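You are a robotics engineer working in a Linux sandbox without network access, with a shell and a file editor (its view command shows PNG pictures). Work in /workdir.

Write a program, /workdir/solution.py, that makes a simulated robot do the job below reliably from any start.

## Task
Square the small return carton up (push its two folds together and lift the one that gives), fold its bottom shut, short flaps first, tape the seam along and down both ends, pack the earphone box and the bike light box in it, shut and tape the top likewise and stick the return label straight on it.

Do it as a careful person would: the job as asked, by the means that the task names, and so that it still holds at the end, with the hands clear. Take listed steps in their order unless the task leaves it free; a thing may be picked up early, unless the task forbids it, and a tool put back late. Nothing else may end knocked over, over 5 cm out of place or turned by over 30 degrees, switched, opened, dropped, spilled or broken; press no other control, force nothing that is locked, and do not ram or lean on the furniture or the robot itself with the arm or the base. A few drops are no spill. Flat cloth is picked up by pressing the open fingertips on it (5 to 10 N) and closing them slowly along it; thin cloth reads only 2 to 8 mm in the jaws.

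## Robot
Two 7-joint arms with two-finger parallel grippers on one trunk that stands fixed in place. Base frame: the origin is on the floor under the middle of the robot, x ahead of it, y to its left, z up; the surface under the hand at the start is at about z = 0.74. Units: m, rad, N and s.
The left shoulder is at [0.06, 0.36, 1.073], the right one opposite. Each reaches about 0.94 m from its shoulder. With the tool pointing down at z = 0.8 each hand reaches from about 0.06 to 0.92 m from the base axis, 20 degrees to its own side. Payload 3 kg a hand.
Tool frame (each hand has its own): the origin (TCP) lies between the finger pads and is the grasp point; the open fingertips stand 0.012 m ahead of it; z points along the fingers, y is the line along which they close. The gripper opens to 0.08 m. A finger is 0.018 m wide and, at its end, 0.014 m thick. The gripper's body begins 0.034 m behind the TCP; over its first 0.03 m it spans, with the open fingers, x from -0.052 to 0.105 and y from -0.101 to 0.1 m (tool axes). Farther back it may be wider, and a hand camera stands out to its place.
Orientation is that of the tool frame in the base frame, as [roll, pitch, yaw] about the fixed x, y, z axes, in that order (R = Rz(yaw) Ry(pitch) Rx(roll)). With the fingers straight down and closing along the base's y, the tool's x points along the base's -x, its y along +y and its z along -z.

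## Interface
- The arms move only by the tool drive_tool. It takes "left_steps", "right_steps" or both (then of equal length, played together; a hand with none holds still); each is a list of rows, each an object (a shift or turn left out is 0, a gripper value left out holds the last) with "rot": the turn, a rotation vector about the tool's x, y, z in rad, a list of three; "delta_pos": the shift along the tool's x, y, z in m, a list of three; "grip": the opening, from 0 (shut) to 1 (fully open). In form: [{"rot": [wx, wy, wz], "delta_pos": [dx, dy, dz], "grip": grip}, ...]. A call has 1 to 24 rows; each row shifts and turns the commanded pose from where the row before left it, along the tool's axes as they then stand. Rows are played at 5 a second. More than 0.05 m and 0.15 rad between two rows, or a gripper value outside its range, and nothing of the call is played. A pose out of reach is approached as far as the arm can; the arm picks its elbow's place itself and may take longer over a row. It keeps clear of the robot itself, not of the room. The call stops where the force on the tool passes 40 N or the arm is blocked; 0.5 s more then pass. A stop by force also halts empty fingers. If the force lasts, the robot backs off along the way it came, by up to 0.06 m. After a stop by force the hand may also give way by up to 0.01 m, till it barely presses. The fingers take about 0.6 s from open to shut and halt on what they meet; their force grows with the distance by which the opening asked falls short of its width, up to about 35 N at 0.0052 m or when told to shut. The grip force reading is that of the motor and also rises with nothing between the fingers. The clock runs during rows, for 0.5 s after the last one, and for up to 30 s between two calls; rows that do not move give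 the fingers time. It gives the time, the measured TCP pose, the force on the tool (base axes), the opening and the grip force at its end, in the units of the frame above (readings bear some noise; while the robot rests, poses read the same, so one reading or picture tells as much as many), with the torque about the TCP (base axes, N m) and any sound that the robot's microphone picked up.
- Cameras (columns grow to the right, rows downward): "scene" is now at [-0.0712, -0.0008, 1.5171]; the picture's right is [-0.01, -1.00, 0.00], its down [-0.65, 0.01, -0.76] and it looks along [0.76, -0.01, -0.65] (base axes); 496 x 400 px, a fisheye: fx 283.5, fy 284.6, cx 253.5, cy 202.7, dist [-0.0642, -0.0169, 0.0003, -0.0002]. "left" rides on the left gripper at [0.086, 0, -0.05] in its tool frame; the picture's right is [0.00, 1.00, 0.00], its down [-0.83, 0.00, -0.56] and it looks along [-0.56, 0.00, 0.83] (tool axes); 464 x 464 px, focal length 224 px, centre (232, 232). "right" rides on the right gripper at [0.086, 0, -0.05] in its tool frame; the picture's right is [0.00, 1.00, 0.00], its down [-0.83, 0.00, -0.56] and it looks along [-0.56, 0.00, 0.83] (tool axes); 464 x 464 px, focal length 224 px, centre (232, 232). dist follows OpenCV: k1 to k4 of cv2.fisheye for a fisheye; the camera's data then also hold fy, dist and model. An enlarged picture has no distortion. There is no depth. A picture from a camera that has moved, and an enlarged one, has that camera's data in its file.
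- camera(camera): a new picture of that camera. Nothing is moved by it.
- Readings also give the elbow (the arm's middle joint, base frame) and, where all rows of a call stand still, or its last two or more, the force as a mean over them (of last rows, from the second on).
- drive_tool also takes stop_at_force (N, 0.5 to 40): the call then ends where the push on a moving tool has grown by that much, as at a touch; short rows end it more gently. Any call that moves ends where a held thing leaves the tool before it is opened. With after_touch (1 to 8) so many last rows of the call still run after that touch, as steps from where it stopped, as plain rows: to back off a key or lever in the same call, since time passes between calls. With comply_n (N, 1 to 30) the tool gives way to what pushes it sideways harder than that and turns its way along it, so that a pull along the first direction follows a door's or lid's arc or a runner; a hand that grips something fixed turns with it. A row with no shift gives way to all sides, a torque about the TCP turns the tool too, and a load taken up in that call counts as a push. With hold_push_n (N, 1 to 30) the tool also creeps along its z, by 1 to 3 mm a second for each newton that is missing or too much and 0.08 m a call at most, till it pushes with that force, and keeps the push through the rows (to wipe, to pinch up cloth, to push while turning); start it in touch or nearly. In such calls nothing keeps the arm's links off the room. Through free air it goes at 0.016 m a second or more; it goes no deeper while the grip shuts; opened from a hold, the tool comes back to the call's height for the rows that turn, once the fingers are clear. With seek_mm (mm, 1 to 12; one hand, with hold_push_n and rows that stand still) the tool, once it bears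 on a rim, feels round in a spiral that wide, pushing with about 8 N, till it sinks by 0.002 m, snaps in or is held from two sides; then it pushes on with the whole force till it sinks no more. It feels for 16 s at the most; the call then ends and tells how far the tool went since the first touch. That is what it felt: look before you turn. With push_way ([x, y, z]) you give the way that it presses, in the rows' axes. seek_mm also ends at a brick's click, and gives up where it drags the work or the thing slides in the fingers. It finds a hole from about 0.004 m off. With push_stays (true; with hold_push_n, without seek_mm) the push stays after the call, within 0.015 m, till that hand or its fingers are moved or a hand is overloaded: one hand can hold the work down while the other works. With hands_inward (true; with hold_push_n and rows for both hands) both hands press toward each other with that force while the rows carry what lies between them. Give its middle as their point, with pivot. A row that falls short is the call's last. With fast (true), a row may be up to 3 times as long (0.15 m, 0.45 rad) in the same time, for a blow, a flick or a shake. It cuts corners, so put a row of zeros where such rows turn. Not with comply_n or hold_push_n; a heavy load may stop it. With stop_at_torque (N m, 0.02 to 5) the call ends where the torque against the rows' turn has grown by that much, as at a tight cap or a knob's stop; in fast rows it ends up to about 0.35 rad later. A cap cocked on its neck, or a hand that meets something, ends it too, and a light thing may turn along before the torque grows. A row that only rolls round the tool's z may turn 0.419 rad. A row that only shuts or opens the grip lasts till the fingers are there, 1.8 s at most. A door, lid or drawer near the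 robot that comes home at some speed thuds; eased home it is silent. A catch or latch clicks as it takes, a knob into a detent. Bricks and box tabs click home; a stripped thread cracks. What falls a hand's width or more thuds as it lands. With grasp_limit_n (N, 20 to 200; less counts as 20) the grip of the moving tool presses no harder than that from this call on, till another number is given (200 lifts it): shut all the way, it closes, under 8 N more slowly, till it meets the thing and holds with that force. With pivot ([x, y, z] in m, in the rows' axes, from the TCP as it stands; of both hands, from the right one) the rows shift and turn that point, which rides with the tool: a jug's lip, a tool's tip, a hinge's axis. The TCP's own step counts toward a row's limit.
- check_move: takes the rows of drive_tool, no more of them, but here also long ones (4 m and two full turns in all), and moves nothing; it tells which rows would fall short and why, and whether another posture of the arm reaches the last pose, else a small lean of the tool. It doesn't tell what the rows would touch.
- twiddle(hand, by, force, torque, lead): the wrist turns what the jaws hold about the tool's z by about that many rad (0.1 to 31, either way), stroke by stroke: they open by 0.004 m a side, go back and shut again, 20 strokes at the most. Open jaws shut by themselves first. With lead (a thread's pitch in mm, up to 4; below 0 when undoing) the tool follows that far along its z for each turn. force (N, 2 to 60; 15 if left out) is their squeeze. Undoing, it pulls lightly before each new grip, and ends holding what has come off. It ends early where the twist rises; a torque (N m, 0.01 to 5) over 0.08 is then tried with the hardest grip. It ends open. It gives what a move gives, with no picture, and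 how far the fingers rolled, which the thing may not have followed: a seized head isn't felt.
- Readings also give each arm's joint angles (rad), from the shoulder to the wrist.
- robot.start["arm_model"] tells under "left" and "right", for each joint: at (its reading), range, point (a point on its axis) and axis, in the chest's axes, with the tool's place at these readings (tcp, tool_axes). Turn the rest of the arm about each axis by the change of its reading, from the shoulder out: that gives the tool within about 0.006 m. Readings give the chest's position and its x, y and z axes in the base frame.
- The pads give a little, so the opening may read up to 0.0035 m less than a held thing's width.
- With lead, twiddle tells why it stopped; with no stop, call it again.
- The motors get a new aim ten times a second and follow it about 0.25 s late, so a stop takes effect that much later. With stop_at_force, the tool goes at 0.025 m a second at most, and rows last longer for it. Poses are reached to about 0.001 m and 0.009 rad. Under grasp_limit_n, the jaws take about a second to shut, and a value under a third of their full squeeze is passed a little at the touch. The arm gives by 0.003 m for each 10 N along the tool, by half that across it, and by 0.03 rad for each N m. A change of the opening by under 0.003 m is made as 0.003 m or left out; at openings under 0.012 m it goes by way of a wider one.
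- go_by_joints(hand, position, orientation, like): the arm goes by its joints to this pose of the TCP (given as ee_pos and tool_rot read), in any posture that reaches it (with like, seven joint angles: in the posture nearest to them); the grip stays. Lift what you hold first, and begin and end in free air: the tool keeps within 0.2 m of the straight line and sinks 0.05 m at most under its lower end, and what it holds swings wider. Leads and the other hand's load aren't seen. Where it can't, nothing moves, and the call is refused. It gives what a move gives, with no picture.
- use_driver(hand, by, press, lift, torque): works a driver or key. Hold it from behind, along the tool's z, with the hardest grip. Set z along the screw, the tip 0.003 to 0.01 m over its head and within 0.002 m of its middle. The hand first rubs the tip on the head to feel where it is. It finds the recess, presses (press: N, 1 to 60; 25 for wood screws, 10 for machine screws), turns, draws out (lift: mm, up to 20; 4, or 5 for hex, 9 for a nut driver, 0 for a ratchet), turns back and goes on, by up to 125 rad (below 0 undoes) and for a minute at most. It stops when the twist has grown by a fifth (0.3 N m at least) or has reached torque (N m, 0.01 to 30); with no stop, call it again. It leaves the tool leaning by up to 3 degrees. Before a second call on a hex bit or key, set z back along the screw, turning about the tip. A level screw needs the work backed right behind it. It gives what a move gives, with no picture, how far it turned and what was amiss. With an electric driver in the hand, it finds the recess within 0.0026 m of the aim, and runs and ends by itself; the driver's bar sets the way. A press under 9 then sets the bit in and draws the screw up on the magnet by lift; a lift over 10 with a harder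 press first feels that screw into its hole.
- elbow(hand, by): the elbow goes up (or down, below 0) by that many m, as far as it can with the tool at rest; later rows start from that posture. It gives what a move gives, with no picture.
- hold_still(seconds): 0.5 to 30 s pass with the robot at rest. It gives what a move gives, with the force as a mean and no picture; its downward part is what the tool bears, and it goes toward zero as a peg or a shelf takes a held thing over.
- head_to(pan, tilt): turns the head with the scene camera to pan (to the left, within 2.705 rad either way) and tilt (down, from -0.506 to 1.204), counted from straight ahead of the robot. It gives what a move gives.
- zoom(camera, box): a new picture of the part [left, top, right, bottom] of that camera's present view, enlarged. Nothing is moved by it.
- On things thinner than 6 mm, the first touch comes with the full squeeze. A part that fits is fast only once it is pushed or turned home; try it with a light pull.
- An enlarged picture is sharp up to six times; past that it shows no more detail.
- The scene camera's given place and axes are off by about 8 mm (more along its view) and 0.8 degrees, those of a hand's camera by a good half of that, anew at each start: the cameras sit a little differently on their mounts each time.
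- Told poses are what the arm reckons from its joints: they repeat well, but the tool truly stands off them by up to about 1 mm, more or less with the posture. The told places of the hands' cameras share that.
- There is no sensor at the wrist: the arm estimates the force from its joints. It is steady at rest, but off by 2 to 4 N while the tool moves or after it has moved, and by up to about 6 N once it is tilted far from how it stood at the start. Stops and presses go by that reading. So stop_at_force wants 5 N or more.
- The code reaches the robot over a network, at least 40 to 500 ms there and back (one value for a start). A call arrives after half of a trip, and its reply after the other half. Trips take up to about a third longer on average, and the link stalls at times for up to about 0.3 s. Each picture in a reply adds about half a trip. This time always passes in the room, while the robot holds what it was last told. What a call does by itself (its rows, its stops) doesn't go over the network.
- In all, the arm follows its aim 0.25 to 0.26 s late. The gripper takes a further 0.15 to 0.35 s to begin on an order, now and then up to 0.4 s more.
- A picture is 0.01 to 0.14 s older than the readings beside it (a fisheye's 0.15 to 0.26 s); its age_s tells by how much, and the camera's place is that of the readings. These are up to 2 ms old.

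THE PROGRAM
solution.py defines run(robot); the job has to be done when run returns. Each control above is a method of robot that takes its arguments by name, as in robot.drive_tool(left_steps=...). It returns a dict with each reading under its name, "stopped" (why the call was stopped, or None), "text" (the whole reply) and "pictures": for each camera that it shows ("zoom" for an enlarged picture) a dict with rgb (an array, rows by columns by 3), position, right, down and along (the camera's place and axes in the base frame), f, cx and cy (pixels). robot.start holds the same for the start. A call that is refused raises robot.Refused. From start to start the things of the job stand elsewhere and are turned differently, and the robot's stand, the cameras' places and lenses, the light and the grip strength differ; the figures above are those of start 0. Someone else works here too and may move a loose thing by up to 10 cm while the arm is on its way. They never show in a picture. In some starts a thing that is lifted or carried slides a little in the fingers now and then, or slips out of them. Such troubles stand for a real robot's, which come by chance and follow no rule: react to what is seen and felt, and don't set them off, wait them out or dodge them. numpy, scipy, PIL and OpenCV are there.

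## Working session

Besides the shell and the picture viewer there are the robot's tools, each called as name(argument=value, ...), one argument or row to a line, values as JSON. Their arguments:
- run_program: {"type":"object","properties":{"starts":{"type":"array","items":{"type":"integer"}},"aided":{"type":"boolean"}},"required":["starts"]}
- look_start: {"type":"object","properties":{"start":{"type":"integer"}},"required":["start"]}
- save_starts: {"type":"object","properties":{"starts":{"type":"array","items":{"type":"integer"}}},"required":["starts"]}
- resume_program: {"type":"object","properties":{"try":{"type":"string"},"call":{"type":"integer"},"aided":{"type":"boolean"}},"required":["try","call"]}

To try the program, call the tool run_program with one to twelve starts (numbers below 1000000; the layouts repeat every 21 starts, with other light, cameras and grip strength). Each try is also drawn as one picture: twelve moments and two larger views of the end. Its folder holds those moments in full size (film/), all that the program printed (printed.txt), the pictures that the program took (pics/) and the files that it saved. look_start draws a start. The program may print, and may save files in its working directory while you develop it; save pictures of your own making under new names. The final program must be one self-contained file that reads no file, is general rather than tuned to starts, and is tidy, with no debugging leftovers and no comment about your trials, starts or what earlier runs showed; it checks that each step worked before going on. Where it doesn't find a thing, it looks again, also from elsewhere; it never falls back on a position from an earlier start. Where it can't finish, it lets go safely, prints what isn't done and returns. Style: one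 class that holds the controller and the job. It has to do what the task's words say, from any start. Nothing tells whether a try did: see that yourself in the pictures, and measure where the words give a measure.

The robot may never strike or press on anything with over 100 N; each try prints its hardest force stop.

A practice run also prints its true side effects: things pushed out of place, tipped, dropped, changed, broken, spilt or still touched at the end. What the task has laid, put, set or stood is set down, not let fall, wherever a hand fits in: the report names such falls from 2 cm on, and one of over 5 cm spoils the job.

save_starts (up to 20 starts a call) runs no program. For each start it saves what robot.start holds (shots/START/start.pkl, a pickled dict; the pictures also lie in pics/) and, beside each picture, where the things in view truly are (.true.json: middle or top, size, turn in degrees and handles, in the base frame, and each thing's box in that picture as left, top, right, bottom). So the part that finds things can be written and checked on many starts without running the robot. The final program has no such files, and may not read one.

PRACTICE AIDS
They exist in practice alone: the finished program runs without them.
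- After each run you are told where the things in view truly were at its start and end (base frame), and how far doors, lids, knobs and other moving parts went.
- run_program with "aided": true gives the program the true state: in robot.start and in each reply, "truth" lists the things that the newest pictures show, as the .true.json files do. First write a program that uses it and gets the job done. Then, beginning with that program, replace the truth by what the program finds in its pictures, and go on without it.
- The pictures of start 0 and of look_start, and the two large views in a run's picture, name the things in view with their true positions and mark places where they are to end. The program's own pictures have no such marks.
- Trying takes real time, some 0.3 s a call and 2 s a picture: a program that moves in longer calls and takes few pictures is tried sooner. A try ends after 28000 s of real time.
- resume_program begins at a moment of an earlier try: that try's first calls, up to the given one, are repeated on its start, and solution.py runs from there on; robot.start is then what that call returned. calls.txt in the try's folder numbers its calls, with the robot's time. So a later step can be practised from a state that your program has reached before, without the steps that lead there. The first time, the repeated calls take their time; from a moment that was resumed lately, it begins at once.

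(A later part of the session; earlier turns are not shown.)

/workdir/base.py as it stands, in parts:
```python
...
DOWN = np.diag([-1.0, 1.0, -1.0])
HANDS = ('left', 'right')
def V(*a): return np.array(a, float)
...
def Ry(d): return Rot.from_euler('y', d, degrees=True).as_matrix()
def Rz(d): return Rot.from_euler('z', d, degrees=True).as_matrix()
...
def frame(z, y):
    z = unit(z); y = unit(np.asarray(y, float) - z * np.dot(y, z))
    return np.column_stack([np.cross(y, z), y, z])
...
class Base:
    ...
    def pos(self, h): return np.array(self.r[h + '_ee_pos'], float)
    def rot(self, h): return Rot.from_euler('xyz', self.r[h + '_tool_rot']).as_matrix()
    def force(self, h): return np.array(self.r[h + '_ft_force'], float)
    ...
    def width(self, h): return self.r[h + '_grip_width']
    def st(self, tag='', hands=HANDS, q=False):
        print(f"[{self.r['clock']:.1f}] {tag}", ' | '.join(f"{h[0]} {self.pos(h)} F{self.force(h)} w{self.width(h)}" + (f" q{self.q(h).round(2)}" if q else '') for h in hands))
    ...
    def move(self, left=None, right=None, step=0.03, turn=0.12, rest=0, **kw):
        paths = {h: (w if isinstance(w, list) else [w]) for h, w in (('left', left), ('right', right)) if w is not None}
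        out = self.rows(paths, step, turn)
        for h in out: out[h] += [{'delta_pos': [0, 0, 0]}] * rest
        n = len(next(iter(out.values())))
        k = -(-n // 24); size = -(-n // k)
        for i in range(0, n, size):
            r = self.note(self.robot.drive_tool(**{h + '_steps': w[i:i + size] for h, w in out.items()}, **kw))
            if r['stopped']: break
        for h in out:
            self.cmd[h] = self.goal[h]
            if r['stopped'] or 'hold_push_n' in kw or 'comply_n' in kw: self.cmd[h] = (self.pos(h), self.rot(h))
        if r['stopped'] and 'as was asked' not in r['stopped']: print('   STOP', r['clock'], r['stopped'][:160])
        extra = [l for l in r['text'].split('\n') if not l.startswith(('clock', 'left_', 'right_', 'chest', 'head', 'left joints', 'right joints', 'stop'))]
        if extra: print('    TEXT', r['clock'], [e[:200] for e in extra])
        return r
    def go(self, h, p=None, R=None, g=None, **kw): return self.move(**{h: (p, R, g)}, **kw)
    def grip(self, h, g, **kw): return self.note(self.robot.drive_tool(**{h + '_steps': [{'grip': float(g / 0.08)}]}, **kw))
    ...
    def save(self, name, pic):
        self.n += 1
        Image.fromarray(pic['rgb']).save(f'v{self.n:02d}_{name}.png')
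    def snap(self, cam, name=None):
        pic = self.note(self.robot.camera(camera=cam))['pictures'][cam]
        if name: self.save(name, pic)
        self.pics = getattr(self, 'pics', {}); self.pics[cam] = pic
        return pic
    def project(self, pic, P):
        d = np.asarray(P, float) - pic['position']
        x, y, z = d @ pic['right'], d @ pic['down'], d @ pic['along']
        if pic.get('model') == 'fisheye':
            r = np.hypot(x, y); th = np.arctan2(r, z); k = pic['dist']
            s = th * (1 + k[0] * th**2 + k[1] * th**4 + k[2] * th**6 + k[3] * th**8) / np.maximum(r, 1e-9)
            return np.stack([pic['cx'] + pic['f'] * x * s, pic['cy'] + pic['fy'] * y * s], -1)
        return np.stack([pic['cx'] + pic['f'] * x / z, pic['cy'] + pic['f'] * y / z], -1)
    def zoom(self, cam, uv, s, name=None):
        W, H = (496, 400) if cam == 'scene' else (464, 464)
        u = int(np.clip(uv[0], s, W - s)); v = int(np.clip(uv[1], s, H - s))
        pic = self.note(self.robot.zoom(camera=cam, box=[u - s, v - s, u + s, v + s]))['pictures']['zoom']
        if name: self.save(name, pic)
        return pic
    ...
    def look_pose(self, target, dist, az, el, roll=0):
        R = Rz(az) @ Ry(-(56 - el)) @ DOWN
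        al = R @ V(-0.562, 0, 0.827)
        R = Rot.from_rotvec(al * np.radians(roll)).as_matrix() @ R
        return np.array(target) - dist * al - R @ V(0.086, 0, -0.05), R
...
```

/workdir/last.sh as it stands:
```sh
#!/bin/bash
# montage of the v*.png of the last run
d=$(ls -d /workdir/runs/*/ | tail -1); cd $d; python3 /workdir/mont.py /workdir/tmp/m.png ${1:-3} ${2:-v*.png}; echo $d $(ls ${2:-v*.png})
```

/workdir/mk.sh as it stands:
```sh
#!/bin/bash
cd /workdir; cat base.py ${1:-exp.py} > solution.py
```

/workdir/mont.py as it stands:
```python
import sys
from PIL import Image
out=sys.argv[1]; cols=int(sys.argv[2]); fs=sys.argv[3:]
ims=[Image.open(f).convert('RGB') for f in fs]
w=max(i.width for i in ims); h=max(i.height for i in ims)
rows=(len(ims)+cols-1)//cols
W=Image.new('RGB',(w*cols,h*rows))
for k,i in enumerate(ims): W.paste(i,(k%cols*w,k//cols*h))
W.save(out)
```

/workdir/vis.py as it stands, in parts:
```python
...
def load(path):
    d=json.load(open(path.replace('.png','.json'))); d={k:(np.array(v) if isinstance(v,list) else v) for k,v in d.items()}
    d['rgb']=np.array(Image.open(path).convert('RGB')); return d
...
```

View /workdir/tmp/m.png

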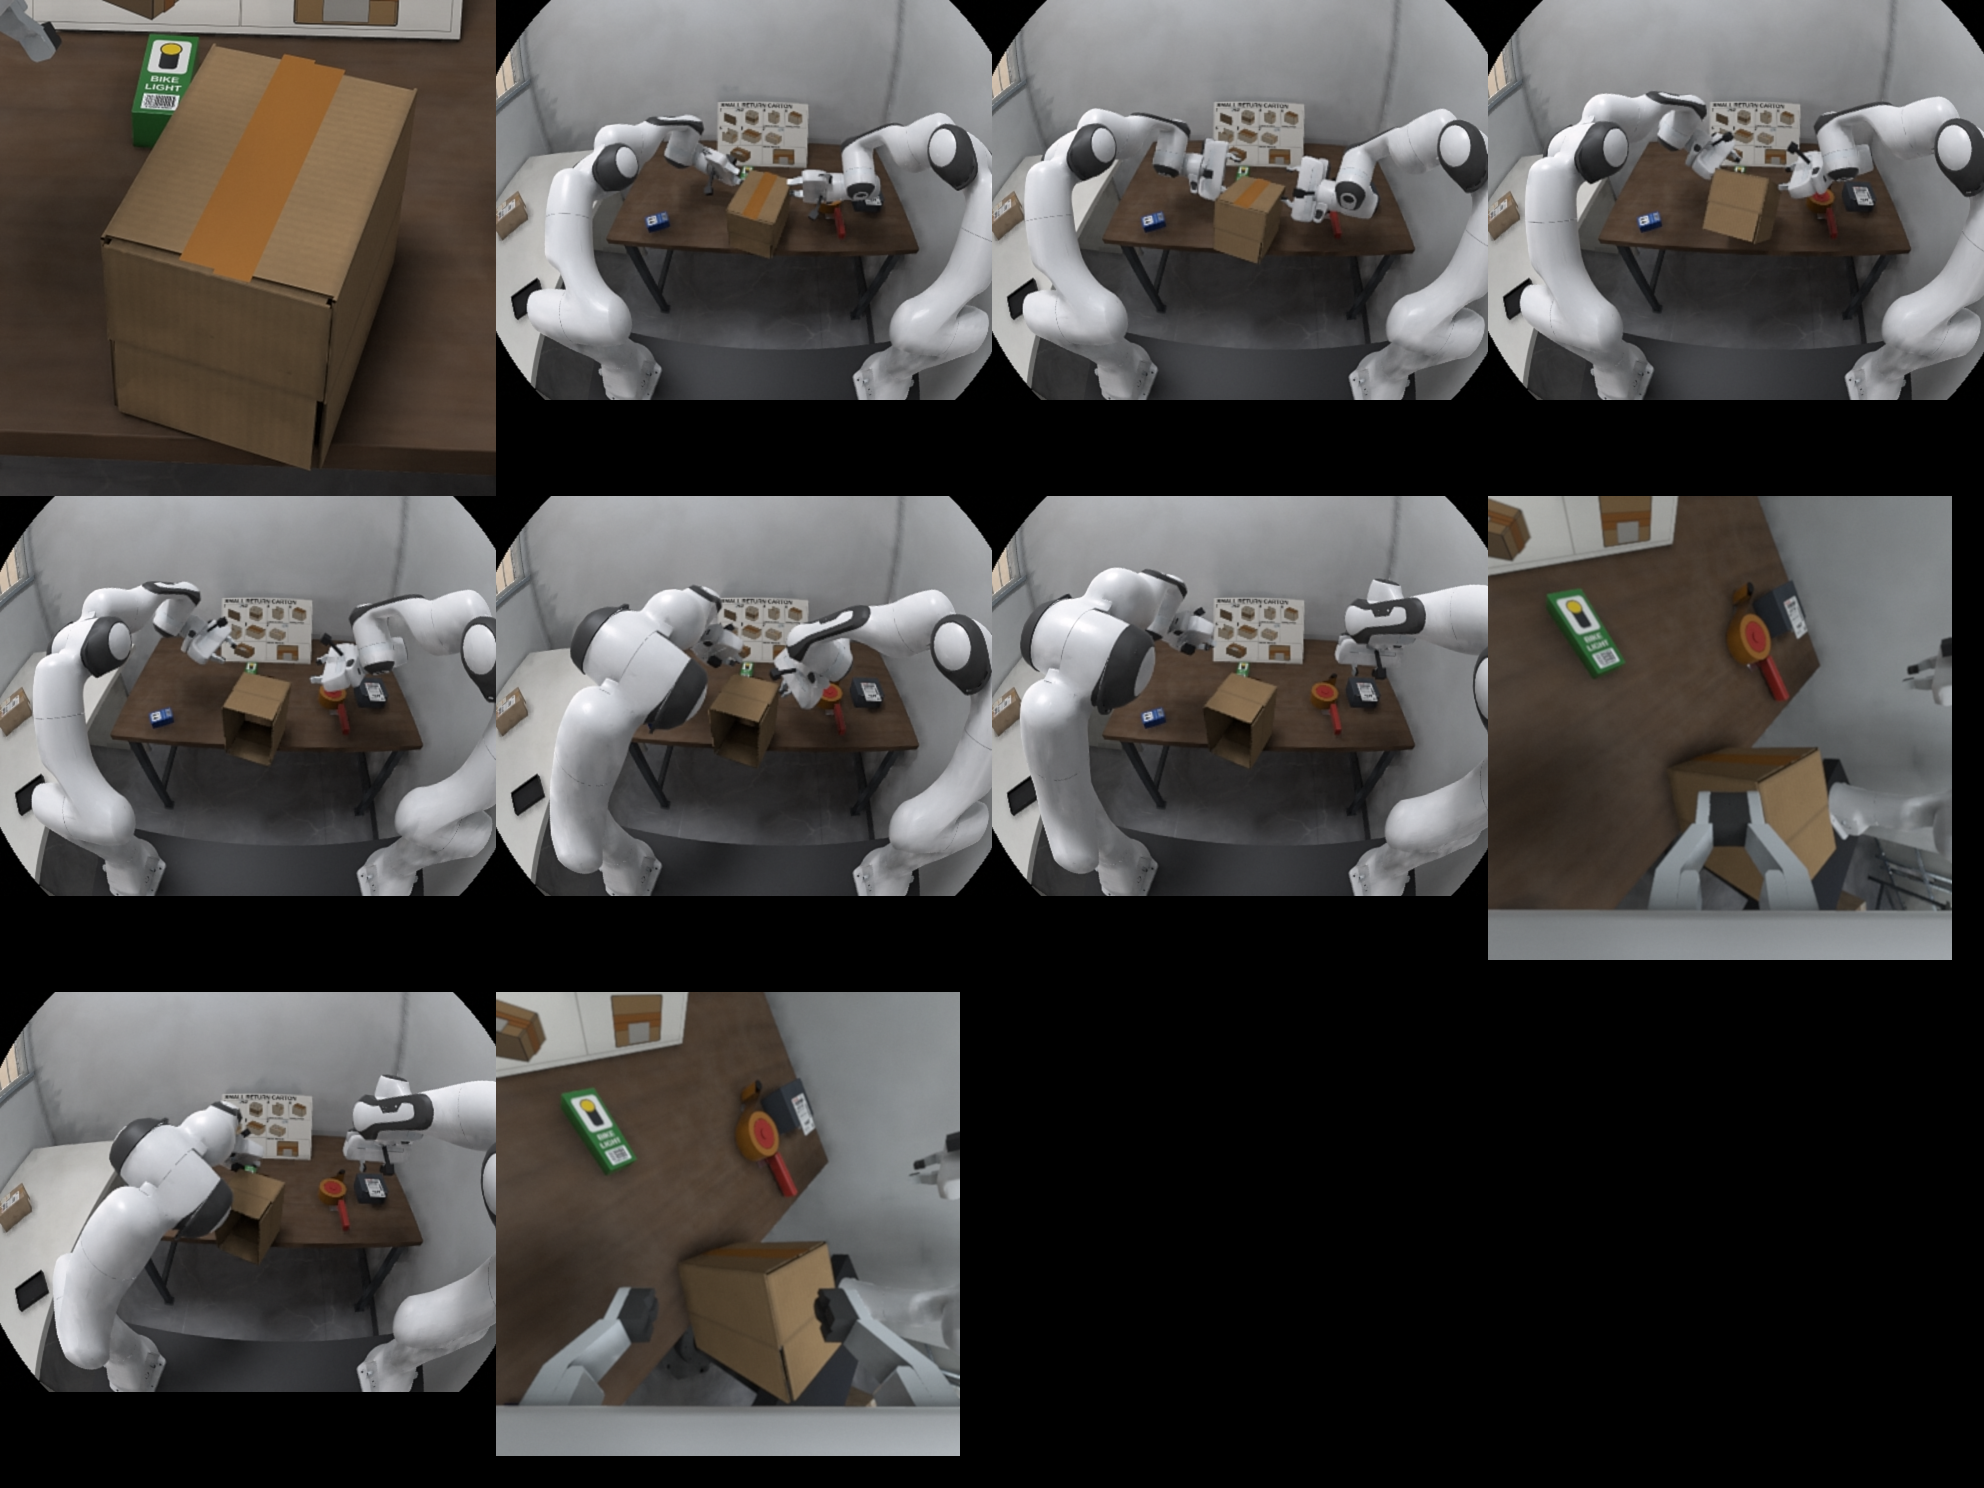

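```bash
cd /workdir && sed -n 229,260p runs/033_start3/calls.txt | tr '\n' ';'; ls runs/033_start3/pics | grep png | tail -32 | tr '\n' ' '; ls runs/033_start3/film; python3 - <<'E'
import json,glob
for f in sorted(glob.glob('/workdir/runs/033_start3/pics/*.true.json'))[-30:][:4]:
    d=json.load(open(f)); print(f,d['time_s'],[t['name'] for t in d['things']])
E
```

```text
229 422.0 s camera;230 422.2 s zoom;231 423.4 s hold_still;232 425.6 s drive_tool;233 427.8 s drive_tool;234 432.2 s drive_tool;235 434.4 s drive_tool;236 436.2 s drive_tool;237 437.4 s drive_tool;238 439.6 s drive_tool;239 439.7 s camera;240 439.9 s zoom;241 443.3 s drive_tool;242 444.9 s drive_tool;243 447.1 s drive_tool;244 447.2 s camera;245 450.1 s drive_tool;246 450.2 s camera;247 453.7 s drive_tool;248 453.8 s camera;249 457.4 s drive_tool;250 457.5 s camera;251 461.1 s drive_tool;252 461.2 s camera;253 464.4 s drive_tool;254 466.2 s drive_tool;255 467.6 s drive_tool;256 469.8 s drive_tool;257 469.9 s camera;258 470.1 s camera;259 470.2 s camera;260 474.1 s drive_tool;280_zoom.png 290_scene.png 291_zoom.png 295_scene.png 297_scene.png 299_scene.png 301_scene.png 303_scene.png 308_scene.png 309_scene.png 310_scene.png 316_scene.png 318_scene.png 320_scene.png 322_scene.png 327_scene.png 328_scene.png 332_scene.png 334_left.png 336_scene.png 338_scene.png 340_scene.png 342_scene.png 344_scene.png 345_scene.png 348_left.png 00_368s.png
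01_410s.png
02_447s.png
03_454s.png
04_461s.png
05_470s.png
06_480s.png
07_500s.png
08_506s.png
09_513s.png
10_518s.png
11_523s.png
```

```bash
cd /workdir && python3 - <<'E'
from PIL import Image
fs=['295_scene','297_scene','299_scene']
W=Image.new('RGB',(1500,420))
for k,f in enumerate(fs):
    W.paste(Image.open(f'runs/033_start3/pics/{f}.png').crop((170,130,370,298)).resize((500,420),Image.BICUBIC),(k*500,0))
W.save('tmp/m.png')
E
```

```text
(no output)
```

View /workdir/tmp/m.png

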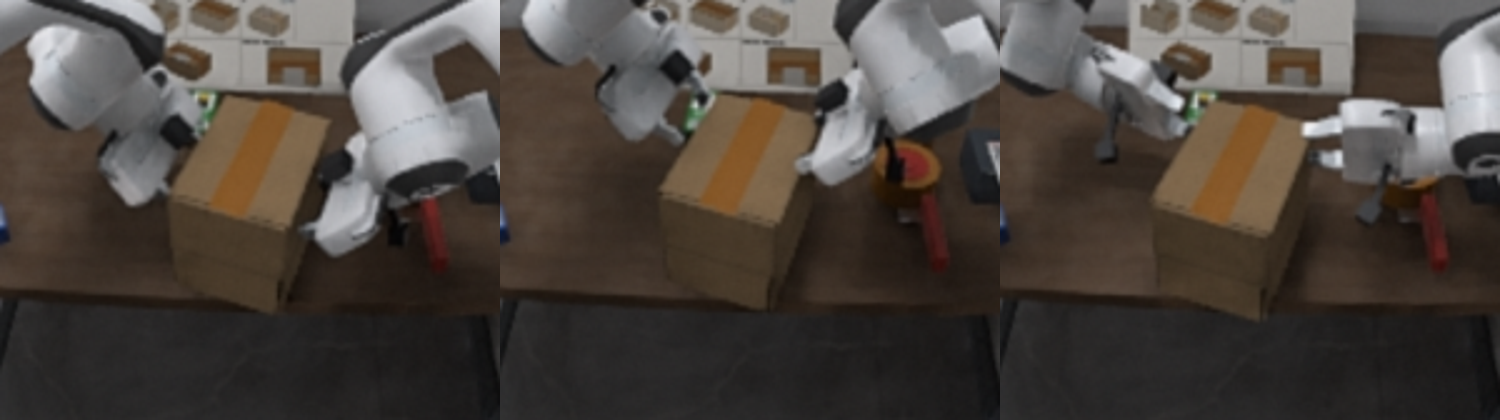

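```bash
cd /workdir
cat > exp.py <<'E'
ROLLER=V(-0.1935,-0.0345,-0.002)
HOME={'left':V(0.04,-0.46,0,2.6,0,1.0,0.03),'right':V(0.13,-0.29,0,2.44,0,1.0,0.13)}
def gunR(lam,yaw=0):
    return Rz(yaw)@Ry(-lam)@np.column_stack([V(0,0,1),V(1,0,0),V(0,1,0)])
def clamp(s,c,yaw,e,zc,gap):
    er=np.radians(e)
    R=frame([0,-s*np.cos(er),-np.sin(er)],[s,0,0])
    p=V(0,s*(0.0785+gap+0.012*np.cos(er)+0.008*abs(np.sin(er))),0)
    F=Rz(yaw)
    return V(c[0],c[1],zc)+F@p,F@R,0.08
def run(robot):
    b=Base(robot)
    def where(near):
        b.snap('scene'); t=b.truth['inside']; y=t['yaw']; y=(y-near+90)%180-90+near
        print('  carton',t['top'],y); return V(*t['top'][:2],0),y
    b.go('left',b.pos('left')+V(0,0.03,0.06),rest=3); b.cmd={h:(b.pos(h),b.rot(h)) for h in HANDS}
    c,yaw=where(-18); C=Rz(yaw); zh=0.912
    def W(p,R): return (c+C@np.asarray(p,float),C@R)
    def gp(x,z,lam): R=gunR(lam); return W(V(x,0,zh+z)-R@ROLLER,R)
    def rl(tag):
        p=C.T@(b.pos('right')+b.rot('right')@ROLLER-c)-V(0,0,zh)
        print(f"[{b.r['clock']:.1f}]",tag,'roller',p,'F',(C.T@b.force('right')).round(1),'Ty',(C.T@np.array(b.r['right_torque']))[1].round(2),'Fl',(C.T@b.force('left')).round(1))
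    b.go('right',*gp(-0.15,0.04,45))
    b.go('left',*W(V(0.06,0,0.96),DOWN)); b.go('left',*W(V(0.06,0,0.920),DOWN),step=0.006,rest=2); rl('hold')
    b.go('right',*gp(-0.10,0.03,45)); b.go('right',*gp(-0.10,0.0105,45),step=0.004,rest=2); rl('top')
    b.go('right',*gp(-0.1135,0.0105,50),step=0.004,rest=2); rl('edge')
    for a0 in (0,30,60):
        b.move(right=[gp(-0.1135-0.006*np.sin(np.radians(a)),0.0035+0.007*np.cos(np.radians(a)),50+a*0.2) for a in range(a0+10,a0+31,10)],step=0.004,rest=2); rl('round')
    for z in (-0.015,-0.03,-0.045,-0.06):
        b.go('right',*gp(-0.1195,z,68),step=0.004,rest=2); rl('down')
    where(-18)
    b.go('right',*gp(-0.1215,-0.06,35),turn=0.05,rest=2); rl('cut')
    b.go('right',*gp(-0.16,-0.06,35),step=0.01)
    b.move(left=(b.cmd['left'][0]+V(0,0,0.04),)); b.move(left=(b.pos('left')+V(-0.03,0.2,0.06),),right=gp(-0.16,0.06,20))
    b.go('right',V(0.55,-0.1,1.2),gunR(0,-17)); b.go('right',V(0.64,-0.29,1.1)); b.go('right',V(0.668,-0.279,0.95),DOWN)
    b.go('right',V(0.668,-0.279,0.79),step=0.02); b.go('right',V(0.668,-0.279,0.769),step=0.005,rest=1); b.grip('right',0.05); b.go('right',V(0.668,-0.279,0.98))
    c,yaw=where(-18)
    b.zoom('scene',b.project(b.pics['scene'],c+V(-0.05,0,0.88)),50,'taped')
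    def both(e,z,gap): return {h:clamp(s,c,yaw,e,z,gap) for h,s in (('left',1),('right',-1))}
    b.move(**both(45,0.98,0.04))
    for e in (45,30,15):
        b.move(**both(e,0.88,0.012),rest=1)
        b.move(**both(e,0.88,-0.004),step=0.003,rest=2); b.st(f'clamp {e}')
        b.move(**both(e,0.90,-0.004),step=0.005,rest=2); b.st('lift'); where(-18)
        b.move(**both(e,0.88,-0.004),step=0.005); b.move(**both(e,0.88,0.012),step=0.005)
E
./mk.sh
```

```text
(no output)
```

resume_program(
  try="032_start3",
  call=230,
  aided=true,
)

```text
start 3: the program ran to its end; ended at 505 s after 48 calls; force stops 0; side effects: none; picture: runs/034_start3/film.png
truly, at the start (base frame, m): earphone box middle [0.612, 0.407, 0.757], turned 27.0 degrees; small return carton inside top [0.653, 0.105, 0.818], turned -90.0 degrees; bike light box middle [0.892, 0.083, 0.76], turned -93.0 degrees; return label middle [0.738, -0.425, 0.815], turned -90.0 degrees; red tape gun middle [0.719, -0.262, 0.769], turned 0.0 degrees; small return carton back bottom flap middle [0.609, -0.045, 0.751], turned to 0.0 degrees (shut 90.0, open 0.0); small return carton back wall middle [0.695, -0.045, 0.751], turned to 178.0 degrees (shut 90.0, open 0.0); small return carton left bottom flap middle [0.613, 0.14, 0.748], turned to 0.0 degrees (shut 90.0, open 0.0); small return carton back top flap middle [0.781, -0.045, 0.751], turned to 0.0 degrees (shut 90.0, open 0.0); small return carton front bottom flap middle [0.609, 0.105, 0.742], turned to 0.0 degrees (shut 90.0, open 0.0); label feeder middle [0.771, -0.425, 0.777], turned -90.0 degrees; small return carton left wall middle [0.695, 0.14, 0.748], turned to 2.0 degrees (shut 90.0, open 0.0); small return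 carton left top flap middle [0.777, 0.14, 0.748], turned to 0.0 degrees (shut 90.0, open 0.0); small return carton front top flap middle [0.781, 0.105, 0.742], turned to 0.0 degrees (shut 90.0, open 0.0)
truly, at the end (base frame, m): small return carton middle [0.601, -0.082, 0.864], turned -17.0 degrees; earphone box middle [0.612, 0.407, 0.757], turned 27.0 degrees; small return carton inside top [0.624, -0.009, 0.906], turned -17.0 degrees; bike light box middle [0.892, 0.083, 0.76], turned -93.0 degrees; small return carton back wall middle [0.65, 0.063, 0.864], turned to 91.7 degrees (shut 90.0, open 0.0); small return carton back bottom flap middle [0.639, 0.027, 0.912], turned to 90.2 degrees (shut 90.0, open 0.0); small return carton front bottom flap middle [0.612, -0.046, 0.912], turned to 90.2 degrees (shut 90.0, open 0.0); small return carton back top flap middle [0.65, 0.063, 0.778], turned to 0.2 degrees (shut 90.0, open 0.0); small return carton left bottom flap middle [0.555, 0.011, 0.908], turned to 89.8 degrees (shut 90.0, open 0.0); small return carton left wall middle [0.519, 0.024, 0.864], turned to 88.3 degrees (shut 90.0, open 0.0); small return carton front top flap middle [0.601, -0.082, 0.778], turned to 0.5 degrees (shut 90.0, open 0.0); small return carton right bottom flap middle [0.696, -0.03, 0.908], turned to 89.8 degrees (shut 90.0, open 0.0); small return carton right wall middle [0.733, -0.042, 0.864], turned to 88.3 degrees (shut 90.0, open 0.0); small return carton left top flap middle [0.519, 0.024, 0.782], turned to 0.0 degrees (shut 90.0, open 0.0); small return carton right top flap middle [0.733, -0.043, 0.782], turned to -0.0 degrees (shut 90.0, open 0.0); red tape gun middle [0.667, -0.251, 0.769], turned -3.0 degrees
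truly, parts that move: small return carton back bottom flap turns from 90 (shut) to 0 (open) degrees: 0 at the start, 0 to 90.2 on the way, 90.2 at the end; small return carton back wall turns from 90 (shut) to 0 (open) degrees: 178 at the start, 91.7 to 178 on the way, 91.7 at the end; small return carton left bottom flap turns from 90 (shut) to 0 (open) degrees: 0 at the start, 0 to 89.9 on the way, 89.8 at the end; small return carton back top flap turns from 90 (shut) to 0 (open) degrees: 0 at the start, 0 to 0.2 on the way, 0.2 at the end; small return carton front bottom flap turns from 90 (shut) to 0 (open) degrees: 0 at the start, 0 to 90.2 on the way, 90.2 at the end; small return carton left wall turns from 90 (shut) to 0 (open) degrees: 2 at the start, 2 to 88.3 on the way, 88.3 at the end; small return carton left top flap turns from 90 (shut) to 0 (open) degrees: 0 at the start, 0 to 0 on the way, 0 at the end; small return carton front top flap turns from 90 (shut) to 0 (open) degrees: 0 at the start, 0 to 0.7 on the way, 0.5 at the end
  carton [0.624, -0.007, 0.906] -17.0
[431.2] hold roller [-0.1513 -0.0012  0.0395] F [-0.4 -2.4 -6.1] Ty 0.21 Fl [-4.6  1.3 10.1]
    TEXT 432.1 ['right hand out of reach, approached as far as the arm can: row 1 (row 1: the arm would meet the other arm; short by 0.024 m and 0.0 rad)']
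[434.1] top roller [-0.1507 -0.0009  0.0192] F [-0.1 -2.4 -4.9] Ty 0.29 Fl [-4.5  1.3  9.9]
[436.7] edge roller [-0.1634 -0.0015  0.0194] F [ 1.3 -3.4 -6.3] Ty 0.08 Fl [-4.1  1.1 10. ]
[438.9] round roller [-0.1674 -0.0011  0.0181] F [ 2.5 -4.4 -6.1] Ty 0.06 Fl [-4.2  0.9 10.4]
[441.3] round roller [-0.1691 -0.0003  0.0156] F [ 1.2 -3.1 -5. ] Ty 0.12 Fl [-4.   0.9  9.8]
[443.7] round roller [-0.1697 -0.0003  0.0128] F [ 0.6 -2.2 -6.5] Ty 0.15 Fl [-4.1  0.8  9.6]
[445.7] down roller [-0.1696 -0.0005 -0.0062] F [-0.6 -2.2 -4. ] Ty 0.2 Fl [-4.   0.9  9.5]
[447.5] down roller [-0.1692 -0.0009 -0.0207] F [ 2.5 -2.  -4.7] Ty 0.11 Fl [-4.1  1.   9.5]
[449.3] down roller [-0.17   -0.0003 -0.0354] F [ 2.1 -2.7 -3.6] Ty 0.23 Fl [-4.1  1.   9.6]
[451.1] down roller [-0.1702 -0.0011 -0.0512] F [-0.2 -2.1 -4.9] Ty 0.13 Fl [-3.9  0.9  9.6]
  carton [0.624, -0.008, 0.906] -17.0
[454.7] cut roller [-0.1719 -0.0006 -0.0509] F [ 2.1 -3.3 -6.2] Ty 0.17 Fl [-3.9  0.7  9.2]
  carton [0.624, -0.008, 0.906] -17.0
[483.2] clamp 45 l [0.6525 0.0807 0.8809] F[ 1.5 10.4  1.6] w0.0796 | r [ 0.5498 -0.0832  0.8891] F[-3.3 -8.4 -1.9] w0.08
[485.0] lift l [0.6529 0.0806 0.9005] F[ 1.2 10.7  0.6] w0.0796 | r [ 0.5495 -0.0833  0.9089] F[-2.6 -7.1 -3.5] w0.08
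  carton [0.624, -0.008, 0.906] -17.0
[491.6] clamp 30 l [0.6521 0.0807 0.8809] F[2.2 9.8 2.6] w0.0796 | r [ 0.5496 -0.0833  0.8888] F[ -3.5 -10.8  -1.2] w0.08
[493.4] lift l [0.6522 0.081  0.9009] F[ 2.8 10.5  1.4] w0.0796 | r [ 0.5493 -0.0831  0.9088] F[-3.5 -9.6 -2.1] w0.08
  carton [0.623, -0.008, 0.906] -17.0
[500.0] clamp 15 l [0.6525 0.0801 0.8805] F[ 2.8 10.   3.1] w0.0796 | r [ 0.5494 -0.0822  0.8896] F[-1.9 -8.5 -0.5] w0.08
[501.8] lift l [0.6526 0.0801 0.8996] F[2.8 9.8 1.9] w0.0796 | r [ 0.5496 -0.0823  0.9092] F[-2.2 -8.3 -3.7] w0.08
  carton [0.625, -0.008, 0.925] -17.0
```

```bash
cd /workdir; ./last.sh 1; cut -c1-200 runs/034_start3/printed.txt | head -12
```

```text
/workdir/runs/034_start3/ v01_taped.png
  carton [0.624, -0.007, 0.906] -17.0
[431.2] hold roller [-0.1513 -0.0012  0.0395] F [-0.4 -2.4 -6.1] Ty 0.21 Fl [-4.6  1.3 10.1]
    TEXT 432.1 ['right hand out of reach, approached as far as the arm can: row 1 (row 1: the arm would meet the other arm; short by 0.024 m and 0.0 rad)']
[434.1] top roller [-0.1507 -0.0009  0.0192] F [-0.1 -2.4 -4.9] Ty 0.29 Fl [-4.5  1.3  9.9]
[436.7] edge roller [-0.1634 -0.0015  0.0194] F [ 1.3 -3.4 -6.3] Ty 0.08 Fl [-4.1  1.1 10. ]
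[438.9] round roller [-0.1674 -0.0011  0.0181] F [ 2.5 -4.4 -6.1] Ty 0.06 Fl [-4.2  0.9 10.4]
[441.3] round roller [-0.1691 -0.0003  0.0156] F [ 1.2 -3.1 -5. ] Ty 0.12 Fl [-4.   0.9  9.8]
[443.7] round roller [-0.1697 -0.0003  0.0128] F [ 0.6 -2.2 -6.5] Ty 0.15 Fl [-4.1  0.8  9.6]
[445.7] down roller [-0.1696 -0.0005 -0.0062] F [-0.6 -2.2 -4. ] Ty 0.2 Fl [-4.   0.9  9.5]
[447.5] down roller [-0.1692 -0.0009 -0.0207] F [ 2.5 -2.  -4.7] Ty 0.11 Fl [-4.1  1.   9.5]
[449.3] down roller [-0.17   -0.0003 -0.0354] F [ 2.1 -2.7 -3.6] Ty 0.23 Fl [-4.1  1.   9.6]
[451.1] down roller [-0.1702 -0.0011 -0.0512] F [-0.2 -2.1 -4.9] Ty 0.13 Fl [-3.9  0.9  9.6]
```

View /workdir/tmp/m.png

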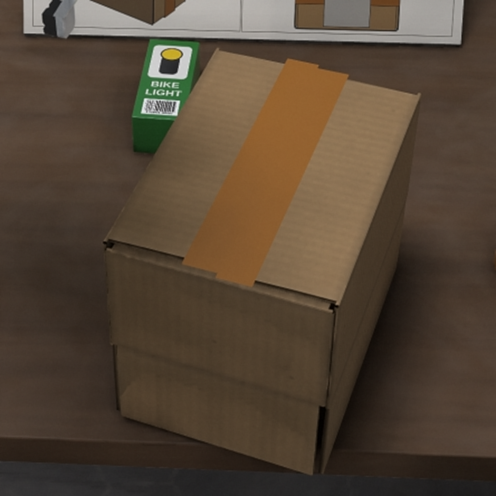

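```bash
cd /workdir
python3 - <<'E'
s=open('/workdir/base.py').read()
s=s.replace("if r['stopped']: break","if r['stopped'] or 'out of reach' in r['text']: break")
s=s.replace("if r['stopped'] or 'hold_push_n' in kw","if r['stopped'] or h+' hand out of reach' in r['text'] or 'hold_push_n' in kw")
open('/workdir/base.py','w').write(s)
E
cat > exp.py <<'E'
ROLLER=V(-0.1935,-0.0345,-0.002)
def gunR(lam,yaw=0):
    return Rz(yaw)@Ry(-lam)@np.column_stack([V(0,0,1),V(1,0,0),V(0,1,0)])
def run(robot):
    b=Base(robot)
    def where(near):
        b.snap('scene'); t=b.truth['inside']; y=t['yaw']; y=(y-near+90)%180-90+near
        print('  carton',t['top'],y); return V(*t['top'][:2],0),y
    b.go('left',b.pos('left')+V(0,0.03,0.06),rest=3); b.cmd={h:(b.pos(h),b.rot(h)) for h in HANDS}
    c,yaw=where(-18); C=Rz(yaw); zh=0.912
    def W(p,R): return (c+C@np.asarray(p,float),C@R)
    def gp(x,z,lam): R=gunR(lam); return W(V(x,0,zh+z)-R@ROLLER,R)
    def rl(tag):
        p=C.T@(b.pos('right')+b.rot('right')@ROLLER-c)-V(0,0,zh)
        print(f"[{b.r['clock']:.1f}]",tag,p,'F',(C.T@b.force('right')).round(1),'Ty',(C.T@np.array(b.r['right_torque']))[1].round(2),'Fl',(C.T@b.force('left')).round(1),b.width('right'))
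    b.go('right',*gp(-0.15,0.04,45))
    s=np.radians(13); R=frame([0,-np.sin(s),-np.cos(s)],[1,0,0])
    b.go('left',*W(V(0.05,0.065,0.95),R)); b.go('left',*W(V(0.05,0.065,0.921),R),step=0.006,rest=2); rl('hold')
    b.go('right',*gp(-0.10,0.03,45)); b.go('right',*gp(-0.10,0.0105,45),step=0.004,rest=2); rl('top')
    b.go('right',*gp(-0.1135,0.0105,50),step=0.004,rest=2); rl('edge')
    for a0 in (0,30,60):
        b.move(right=[gp(-0.1135-0.006*np.sin(np.radians(a)),0.0035+0.007*np.cos(np.radians(a)),50+a*0.2) for a in range(a0+10,a0+31,10)],step=0.004,rest=2); rl('round')
    for z in (-0.015,-0.03,-0.045,-0.06):
        b.go('right',*gp(-0.1195,z,68),step=0.004,rest=2); rl('down')
    where(-18)
    b.go('right',*gp(-0.1215,-0.06,35),turn=0.05,rest=2); rl('cut')
    b.go('right',*gp(-0.16,-0.06,35),step=0.01)
    b.move(left=(b.cmd['left'][0]+V(0,0,0.04),)); b.move(left=(b.pos('left')+V(-0.03,0.2,0.06),),right=gp(-0.16,0.06,20))
    b.go('right',V(0.6,-0.2,1.2),gunR(0,-17))
    c,yaw=where(-18); C=Rz(yaw)
    b.zoom('scene',b.project(b.pics['scene'],c+V(-0.05,0,0.88)),50,'taped')
    b.go('left',*W(V(-0.03,0,0.96),DOWN)); b.go('left',*W(V(-0.03,0,0.920),DOWN),step=0.006,rest=2); rl('hold')
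    p,R=gp(0.15,0.04,-5); b.go('right',p+C@V(-0.03,-0.12,0),R); b.go('right',p,R)
    b.go('right',*gp(0.14,-0.05,-25),step=0.015,rest=2); rl('behind'); b.st(q=True)
    for x in (0.127,0.123,0.119,0.115,0.111):
        b.go('right',*gp(x,-0.05,-25),step=0.004,rest=2); rl(x)
    for z in (-0.035,-0.02,-0.005):
        b.go('right',*gp(0.111,z,-25),step=0.004,rest=2); rl('up')
    b.move(right=[gp(0.1135-0.002*np.cos(np.radians(a)),0.0035+0.007*np.sin(np.radians(a)),-25+a/9) for a in range(0,91,15)],step=0.004,rest=2); rl('edge')
    b.go('right',*gp(0.085,0.0105,-15),step=0.004,rest=2); rl('top'); where(-18)
    b.go('right',*gp(0.085,0.0105,-45),turn=0.05,rest=2); rl('top tilt')
    b.go('right',*gp(0.085,0.05,-30)); b.move(left=(b.cmd['left'][0]+V(0,0,0.04),)); b.go('right',V(0.6,-0.3,1.2),gunR(0,-17))
    p,R=b.look_pose(c+C@V(0.11,0,0.89),0.2,150-360,35); b.go('left',V(0.7,0.15,1.05),Rz(-90)@DOWN); b.go('left',V(0.76,0.0,1.03),Rz(-170)@DOWN); b.snap('left','far')
E
./mk.sh
```

```text
(no output)
```

resume_program(
  try="032_start3",
  call=230,
  aided=true,
)

```text
start 3: the program ran to its end; ended at 506 s after 46 calls; force stops 0; side effects: rt gun is still touched; picture: runs/035_start3/film.png
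truly, at the start (base frame, m): earphone box middle [0.612, 0.407, 0.757], turned 27.0 degrees; small return carton inside top [0.653, 0.105, 0.818], turned -90.0 degrees; bike light box middle [0.892, 0.083, 0.76], turned -93.0 degrees; return label middle [0.738, -0.425, 0.815], turned -90.0 degrees; red tape gun middle [0.719, -0.262, 0.769], turned 0.0 degrees; small return carton back bottom flap middle [0.609, -0.045, 0.751], turned to 0.0 degrees (shut 90.0, open 0.0); small return carton back wall middle [0.695, -0.045, 0.751], turned to 178.0 degrees (shut 90.0, open 0.0); small return carton left bottom flap middle [0.613, 0.14, 0.748], turned to 0.0 degrees (shut 90.0, open 0.0); small return carton back top flap middle [0.781, -0.045, 0.751], turned to 0.0 degrees (shut 90.0, open 0.0); small return carton front bottom flap middle [0.609, 0.105, 0.742], turned to 0.0 degrees (shut 90.0, open 0.0); label feeder middle [0.771, -0.425, 0.777], turned -90.0 degrees; small return carton left wall middle [0.695, 0.14, 0.748], turned to 2.0 degrees (shut 90.0, open 0.0); small return carton left top flap middle [0.777, 0.14, 0.748], turned to 0.0 degrees (shut 90.0, open 0.0); small return carton front top flap middle [0.781, 0.105, 0.742], turned to 0.0 degrees (shut 90.0, open 0.0)
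truly, at the end (base frame, m): small return carton middle [0.603, -0.082, 0.864], turned -16.0 degrees; earphone box middle [0.612, 0.407, 0.757], turned 27.0 degrees; small return carton inside top [0.625, -0.008, 0.906], turned -16.0 degrees; bike light box middle [0.892, 0.083, 0.76], turned -93.0 degrees; return label middle [0.738, -0.425, 0.815], turned -90.0 degrees; red tape gun middle [0.617, -0.305, 1.148], turned -135.0 degrees; small return carton right bottom flap middle [0.698, -0.028, 0.908], turned to 89.9 degrees (shut 90.0, open 0.0); small return carton back bottom flap middle [0.64, 0.028, 0.912], turned to 90.2 degrees (shut 90.0, open 0.0); small return carton right wall middle [0.734, -0.04, 0.864], turned to 88.3 degrees (shut 90.0, open 0.0); small return carton front bottom flap middle [0.614, -0.045, 0.912], turned to 90.1 degrees (shut 90.0, open 0.0); small return carton back wall middle [0.65, 0.065, 0.864], turned to 91.7 degrees (shut 90.0, open 0.0); small return carton left bottom flap middle [0.556, 0.011, 0.908], turned to 89.9 degrees (shut 90.0, open 0.0); small return carton right top flap middle [0.734, -0.04, 0.782], turned to -0.0 degrees (shut 90.0, open 0.0); small return carton back top flap middle [0.65, 0.065, 0.778], turned to 0.0 degrees (shut 90.0, open 0.0); small return carton left wall middle [0.519, 0.023, 0.864], turned to 88.3 degrees (shut 90.0, open 0.0); small return carton front top flap middle [0.603, -0.081, 0.778], turned to 0.6 degrees (shut 90.0, open 0.0)
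truly, parts that move: small return carton back bottom flap turns from 90 (shut) to 0 (open) degrees: 0 at the start, 0 to 90.2 on the way, 90.2 at the end; small return carton back wall turns from 90 (shut) to 0 (open) degrees: 178 at the start, 91.7 to 178 on the way, 91.7 at the end; small return carton left bottom flap turns from 90 (shut) to 0 (open) degrees: 0 at the start, 0 to 89.9 on the way, 89.9 at the end; small return carton back top flap turns from 90 (shut) to 0 (open) degrees: 0 at the start, 0 to 0.4 on the way, 0 at the end; small return carton front bottom flap turns from 90 (shut) to 0 (open) degrees: 0 at the start, 0 to 90.2 on the way, 90.1 at the end; small return carton left wall turns from 90 (shut) to 0 (open) degrees: 2 at the start, 2 to 88.3 on the way, 88.3 at the end; small return carton left top flap turns from 90 (shut) to 0 (open) degrees: 0 at the start, 0 to 0 on the way, 0 at the end; small return carton front top flap turns from 90 (shut) to 0 (open) degrees: 0 at the start, 0 to 0.7 on the way, 0.6 at the end
.7] round [-0.1177 -0.0017  0.0087] F [ 0.8 -2.9 -5.8] Ty 0.1 Fl [-3.2  0.8 13. ] 0.0218
[439.1] round [-0.1204 -0.0004  0.0057] F [ 1.4 -3.8 -6.2] Ty 0.02 Fl [-3.2  0.9 12.9] 0.0218
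[441.5] round [-0.1211 -0.0013  0.0024] F [-0.  -4.1 -5.5] Ty 0.28 Fl [-3.3  0.9 12.9] 0.0218
[443.5] down [-0.1209 -0.0013 -0.0158] F [ 1.1 -2.1 -4.1] Ty 0.19 Fl [-3.   0.9 12.9] 0.0218
[445.3] down [-0.1208 -0.0009 -0.0316] F [-0.2 -2.6 -5.4] Ty 0.3 Fl [-2.6  1.  12.8] 0.0218
[447.1] down [-0.1209 -0.0007 -0.0458] F [ 0.7 -3.8 -3.5] Ty 0.15 Fl [-2.9  0.8 13. ] 0.0218
[448.9] down [-0.121  -0.0016 -0.0614] F [ 0.4 -2.1 -6.1] Ty 0.22 Fl [-2.8  0.9 13. ] 0.0218
  carton [0.625, -0.008, 0.906] -17.0
[452.4] cut [-0.1241 -0.0004 -0.06  ] F [-5.5 -5.4 -2.4] Ty 0.36 Fl [ 0.4  0.2 12. ] 0.0222
  carton [0.626, -0.008, 0.906] -16.0
[466.3] hold [-0.0069 -0.1931  0.0941] F [ 0.8 -2.8 -5.3] Ty -0.14 Fl [-5.3  1.4 12.3] 0.0218
[472.6] behind [ 0.1395 -0.0004 -0.0519] F [-0.1 -2.  -5.1] Ty -0.29 Fl [-2.   0.5 11.4] 0.0218
[472.6]  l [ 0.5979 -0.0007  0.926 ] F[-1.8  1.  11.4] w0.0796 q[ 0.47  0.46  0.13  1.83 -0.08  0.85  0.37] | r [ 0.8691 -0.0757  1.0211] F[-0.6 -1.9 -5.1] w0.0218 q[-0.05  1.03  0.39  1.06  1.49  1.03  1.46]
[474.4] 0.127 [ 0.1264 -0.0004 -0.0524] F [ 1.8 -1.3 -5.1] Ty -0.27 Fl [-1.8  0.5 11.4] 0.0218
[475.6] 0.123 [ 0.1257 -0.0008 -0.0533] F [ 5.5 -2.5 -5.5] Ty -0.58 Fl [-2.2  0.3 11.5] 0.0218
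[476.8] 0.119 [ 0.1253 -0.0011 -0.0544] F [ 6.8 -2.  -6.5] Ty -1.07 Fl [-2.3  0.3 11.7] 0.0218
[478.0] 0.115 [ 0.1227 -0.0015 -0.055 ] F [ 8.4 -2.8 -6. ] Ty -1.11 Fl [-3.6  0.4 11.8] 0.0222
[479.2] 0.111 [ 0.1193 -0.0019 -0.0546] F [ 9.1 -1.2 -5.5] Ty -1.36 Fl [-3.7  0.7 11.7] 0.0222
    TEXT 481.0 ['heard: rip']
[481.0] up [ 0.1185 -0.0023 -0.0412] F [ 6.7 -4.3 -7.2] Ty -1.29 Fl [-4.2  0.7 12.1] 0.0226
    TEXT 482.8 ['heard: rip']
[482.8] up [ 0.1184 -0.0026 -0.0255] F [ 6.6 -3.7 -8.1] Ty -1.18 Fl [-4.2  0.7 12.1] 0.0226
    TEXT 484.6 ['heard: rip']
[484.6] up [ 0.1181 -0.0024 -0.01  ] F [ 7.6 -3.  -6.3] Ty -1.31 Fl [-4.3  0.8 12.1] 0.0226
    TEXT 488.6 ['heard: rip']
[488.6] edge [ 0.1141 -0.0001  0.0084] F [ 4.7 -3.4 -3.2] Ty -0.38 Fl [-3.7  0.5 11.8] 0.0222
[491.2] top [ 0.0974 -0.0016  0.0122] F [13.7 -4.5  9.1] Ty -1.49 Fl [-3.6  0.7 11.8] 0.0242
  carton [0.625, -0.008, 0.906] -16.0
    TEXT 494.6 ['heard: rip']
[494.6] top tilt [ 0.093  -0.0033  0.0018] F [10.1 -3.9 -6.5] Ty -1.59 Fl [-6.9  1.1 12.6] 0.0265
    TEXT 495.8 ['heard: rip']
    TEXT 499.8 ['heard: snap']
```

```bash
cd /workdir; ./last.sh 2; cut -c1-200 runs/035_start3/printed.txt | head -12
```

```text
/workdir/runs/035_start3/ v01_taped.png v02_far.png
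  carton [0.624, -0.007, 0.906] -17.0
[428.8] hold [-0.1517 -0.001   0.0393] F [ 0.9 -2.1 -6.2] Ty 0.11 Fl [-4.2  1.1 13.4] 0.0222
[431.8] top [-0.101  -0.0003  0.0111] F [ 0.7 -3.1 -2.1] Ty -0.17 Fl [-3.3  0.8 13. ] 0.0218
[434.4] edge [-0.1148 -0.0016  0.0093] F [ 2.1 -1.3 -4.2] Ty 0.18 Fl [-3.3  0.7 13.1] 0.0218
[436.7] round [-0.1177 -0.0017  0.0087] F [ 0.8 -2.9 -5.8] Ty 0.1 Fl [-3.2  0.8 13. ] 0.0218
[439.1] round [-0.1204 -0.0004  0.0057] F [ 1.4 -3.8 -6.2] Ty 0.02 Fl [-3.2  0.9 12.9] 0.0218
[441.5] round [-0.1211 -0.0013  0.0024] F [-0.  -4.1 -5.5] Ty 0.28 Fl [-3.3  0.9 12.9] 0.0218
[443.5] down [-0.1209 -0.0013 -0.0158] F [ 1.1 -2.1 -4.1] Ty 0.19 Fl [-3.   0.9 12.9] 0.0218
[445.3] down [-0.1208 -0.0009 -0.0316] F [-0.2 -2.6 -5.4] Ty 0.3 Fl [-2.6  1.  12.8] 0.0218
[447.1] down [-0.1209 -0.0007 -0.0458] F [ 0.7 -3.8 -3.5] Ty 0.15 Fl [-2.9  0.8 13. ] 0.0218
[448.9] down [-0.121  -0.0016 -0.0614] F [ 0.4 -2.1 -6.1] Ty 0.22 Fl [-2.8  0.9 13. ] 0.0218
  carton [0.625, -0.008, 0.906] -17.0
```

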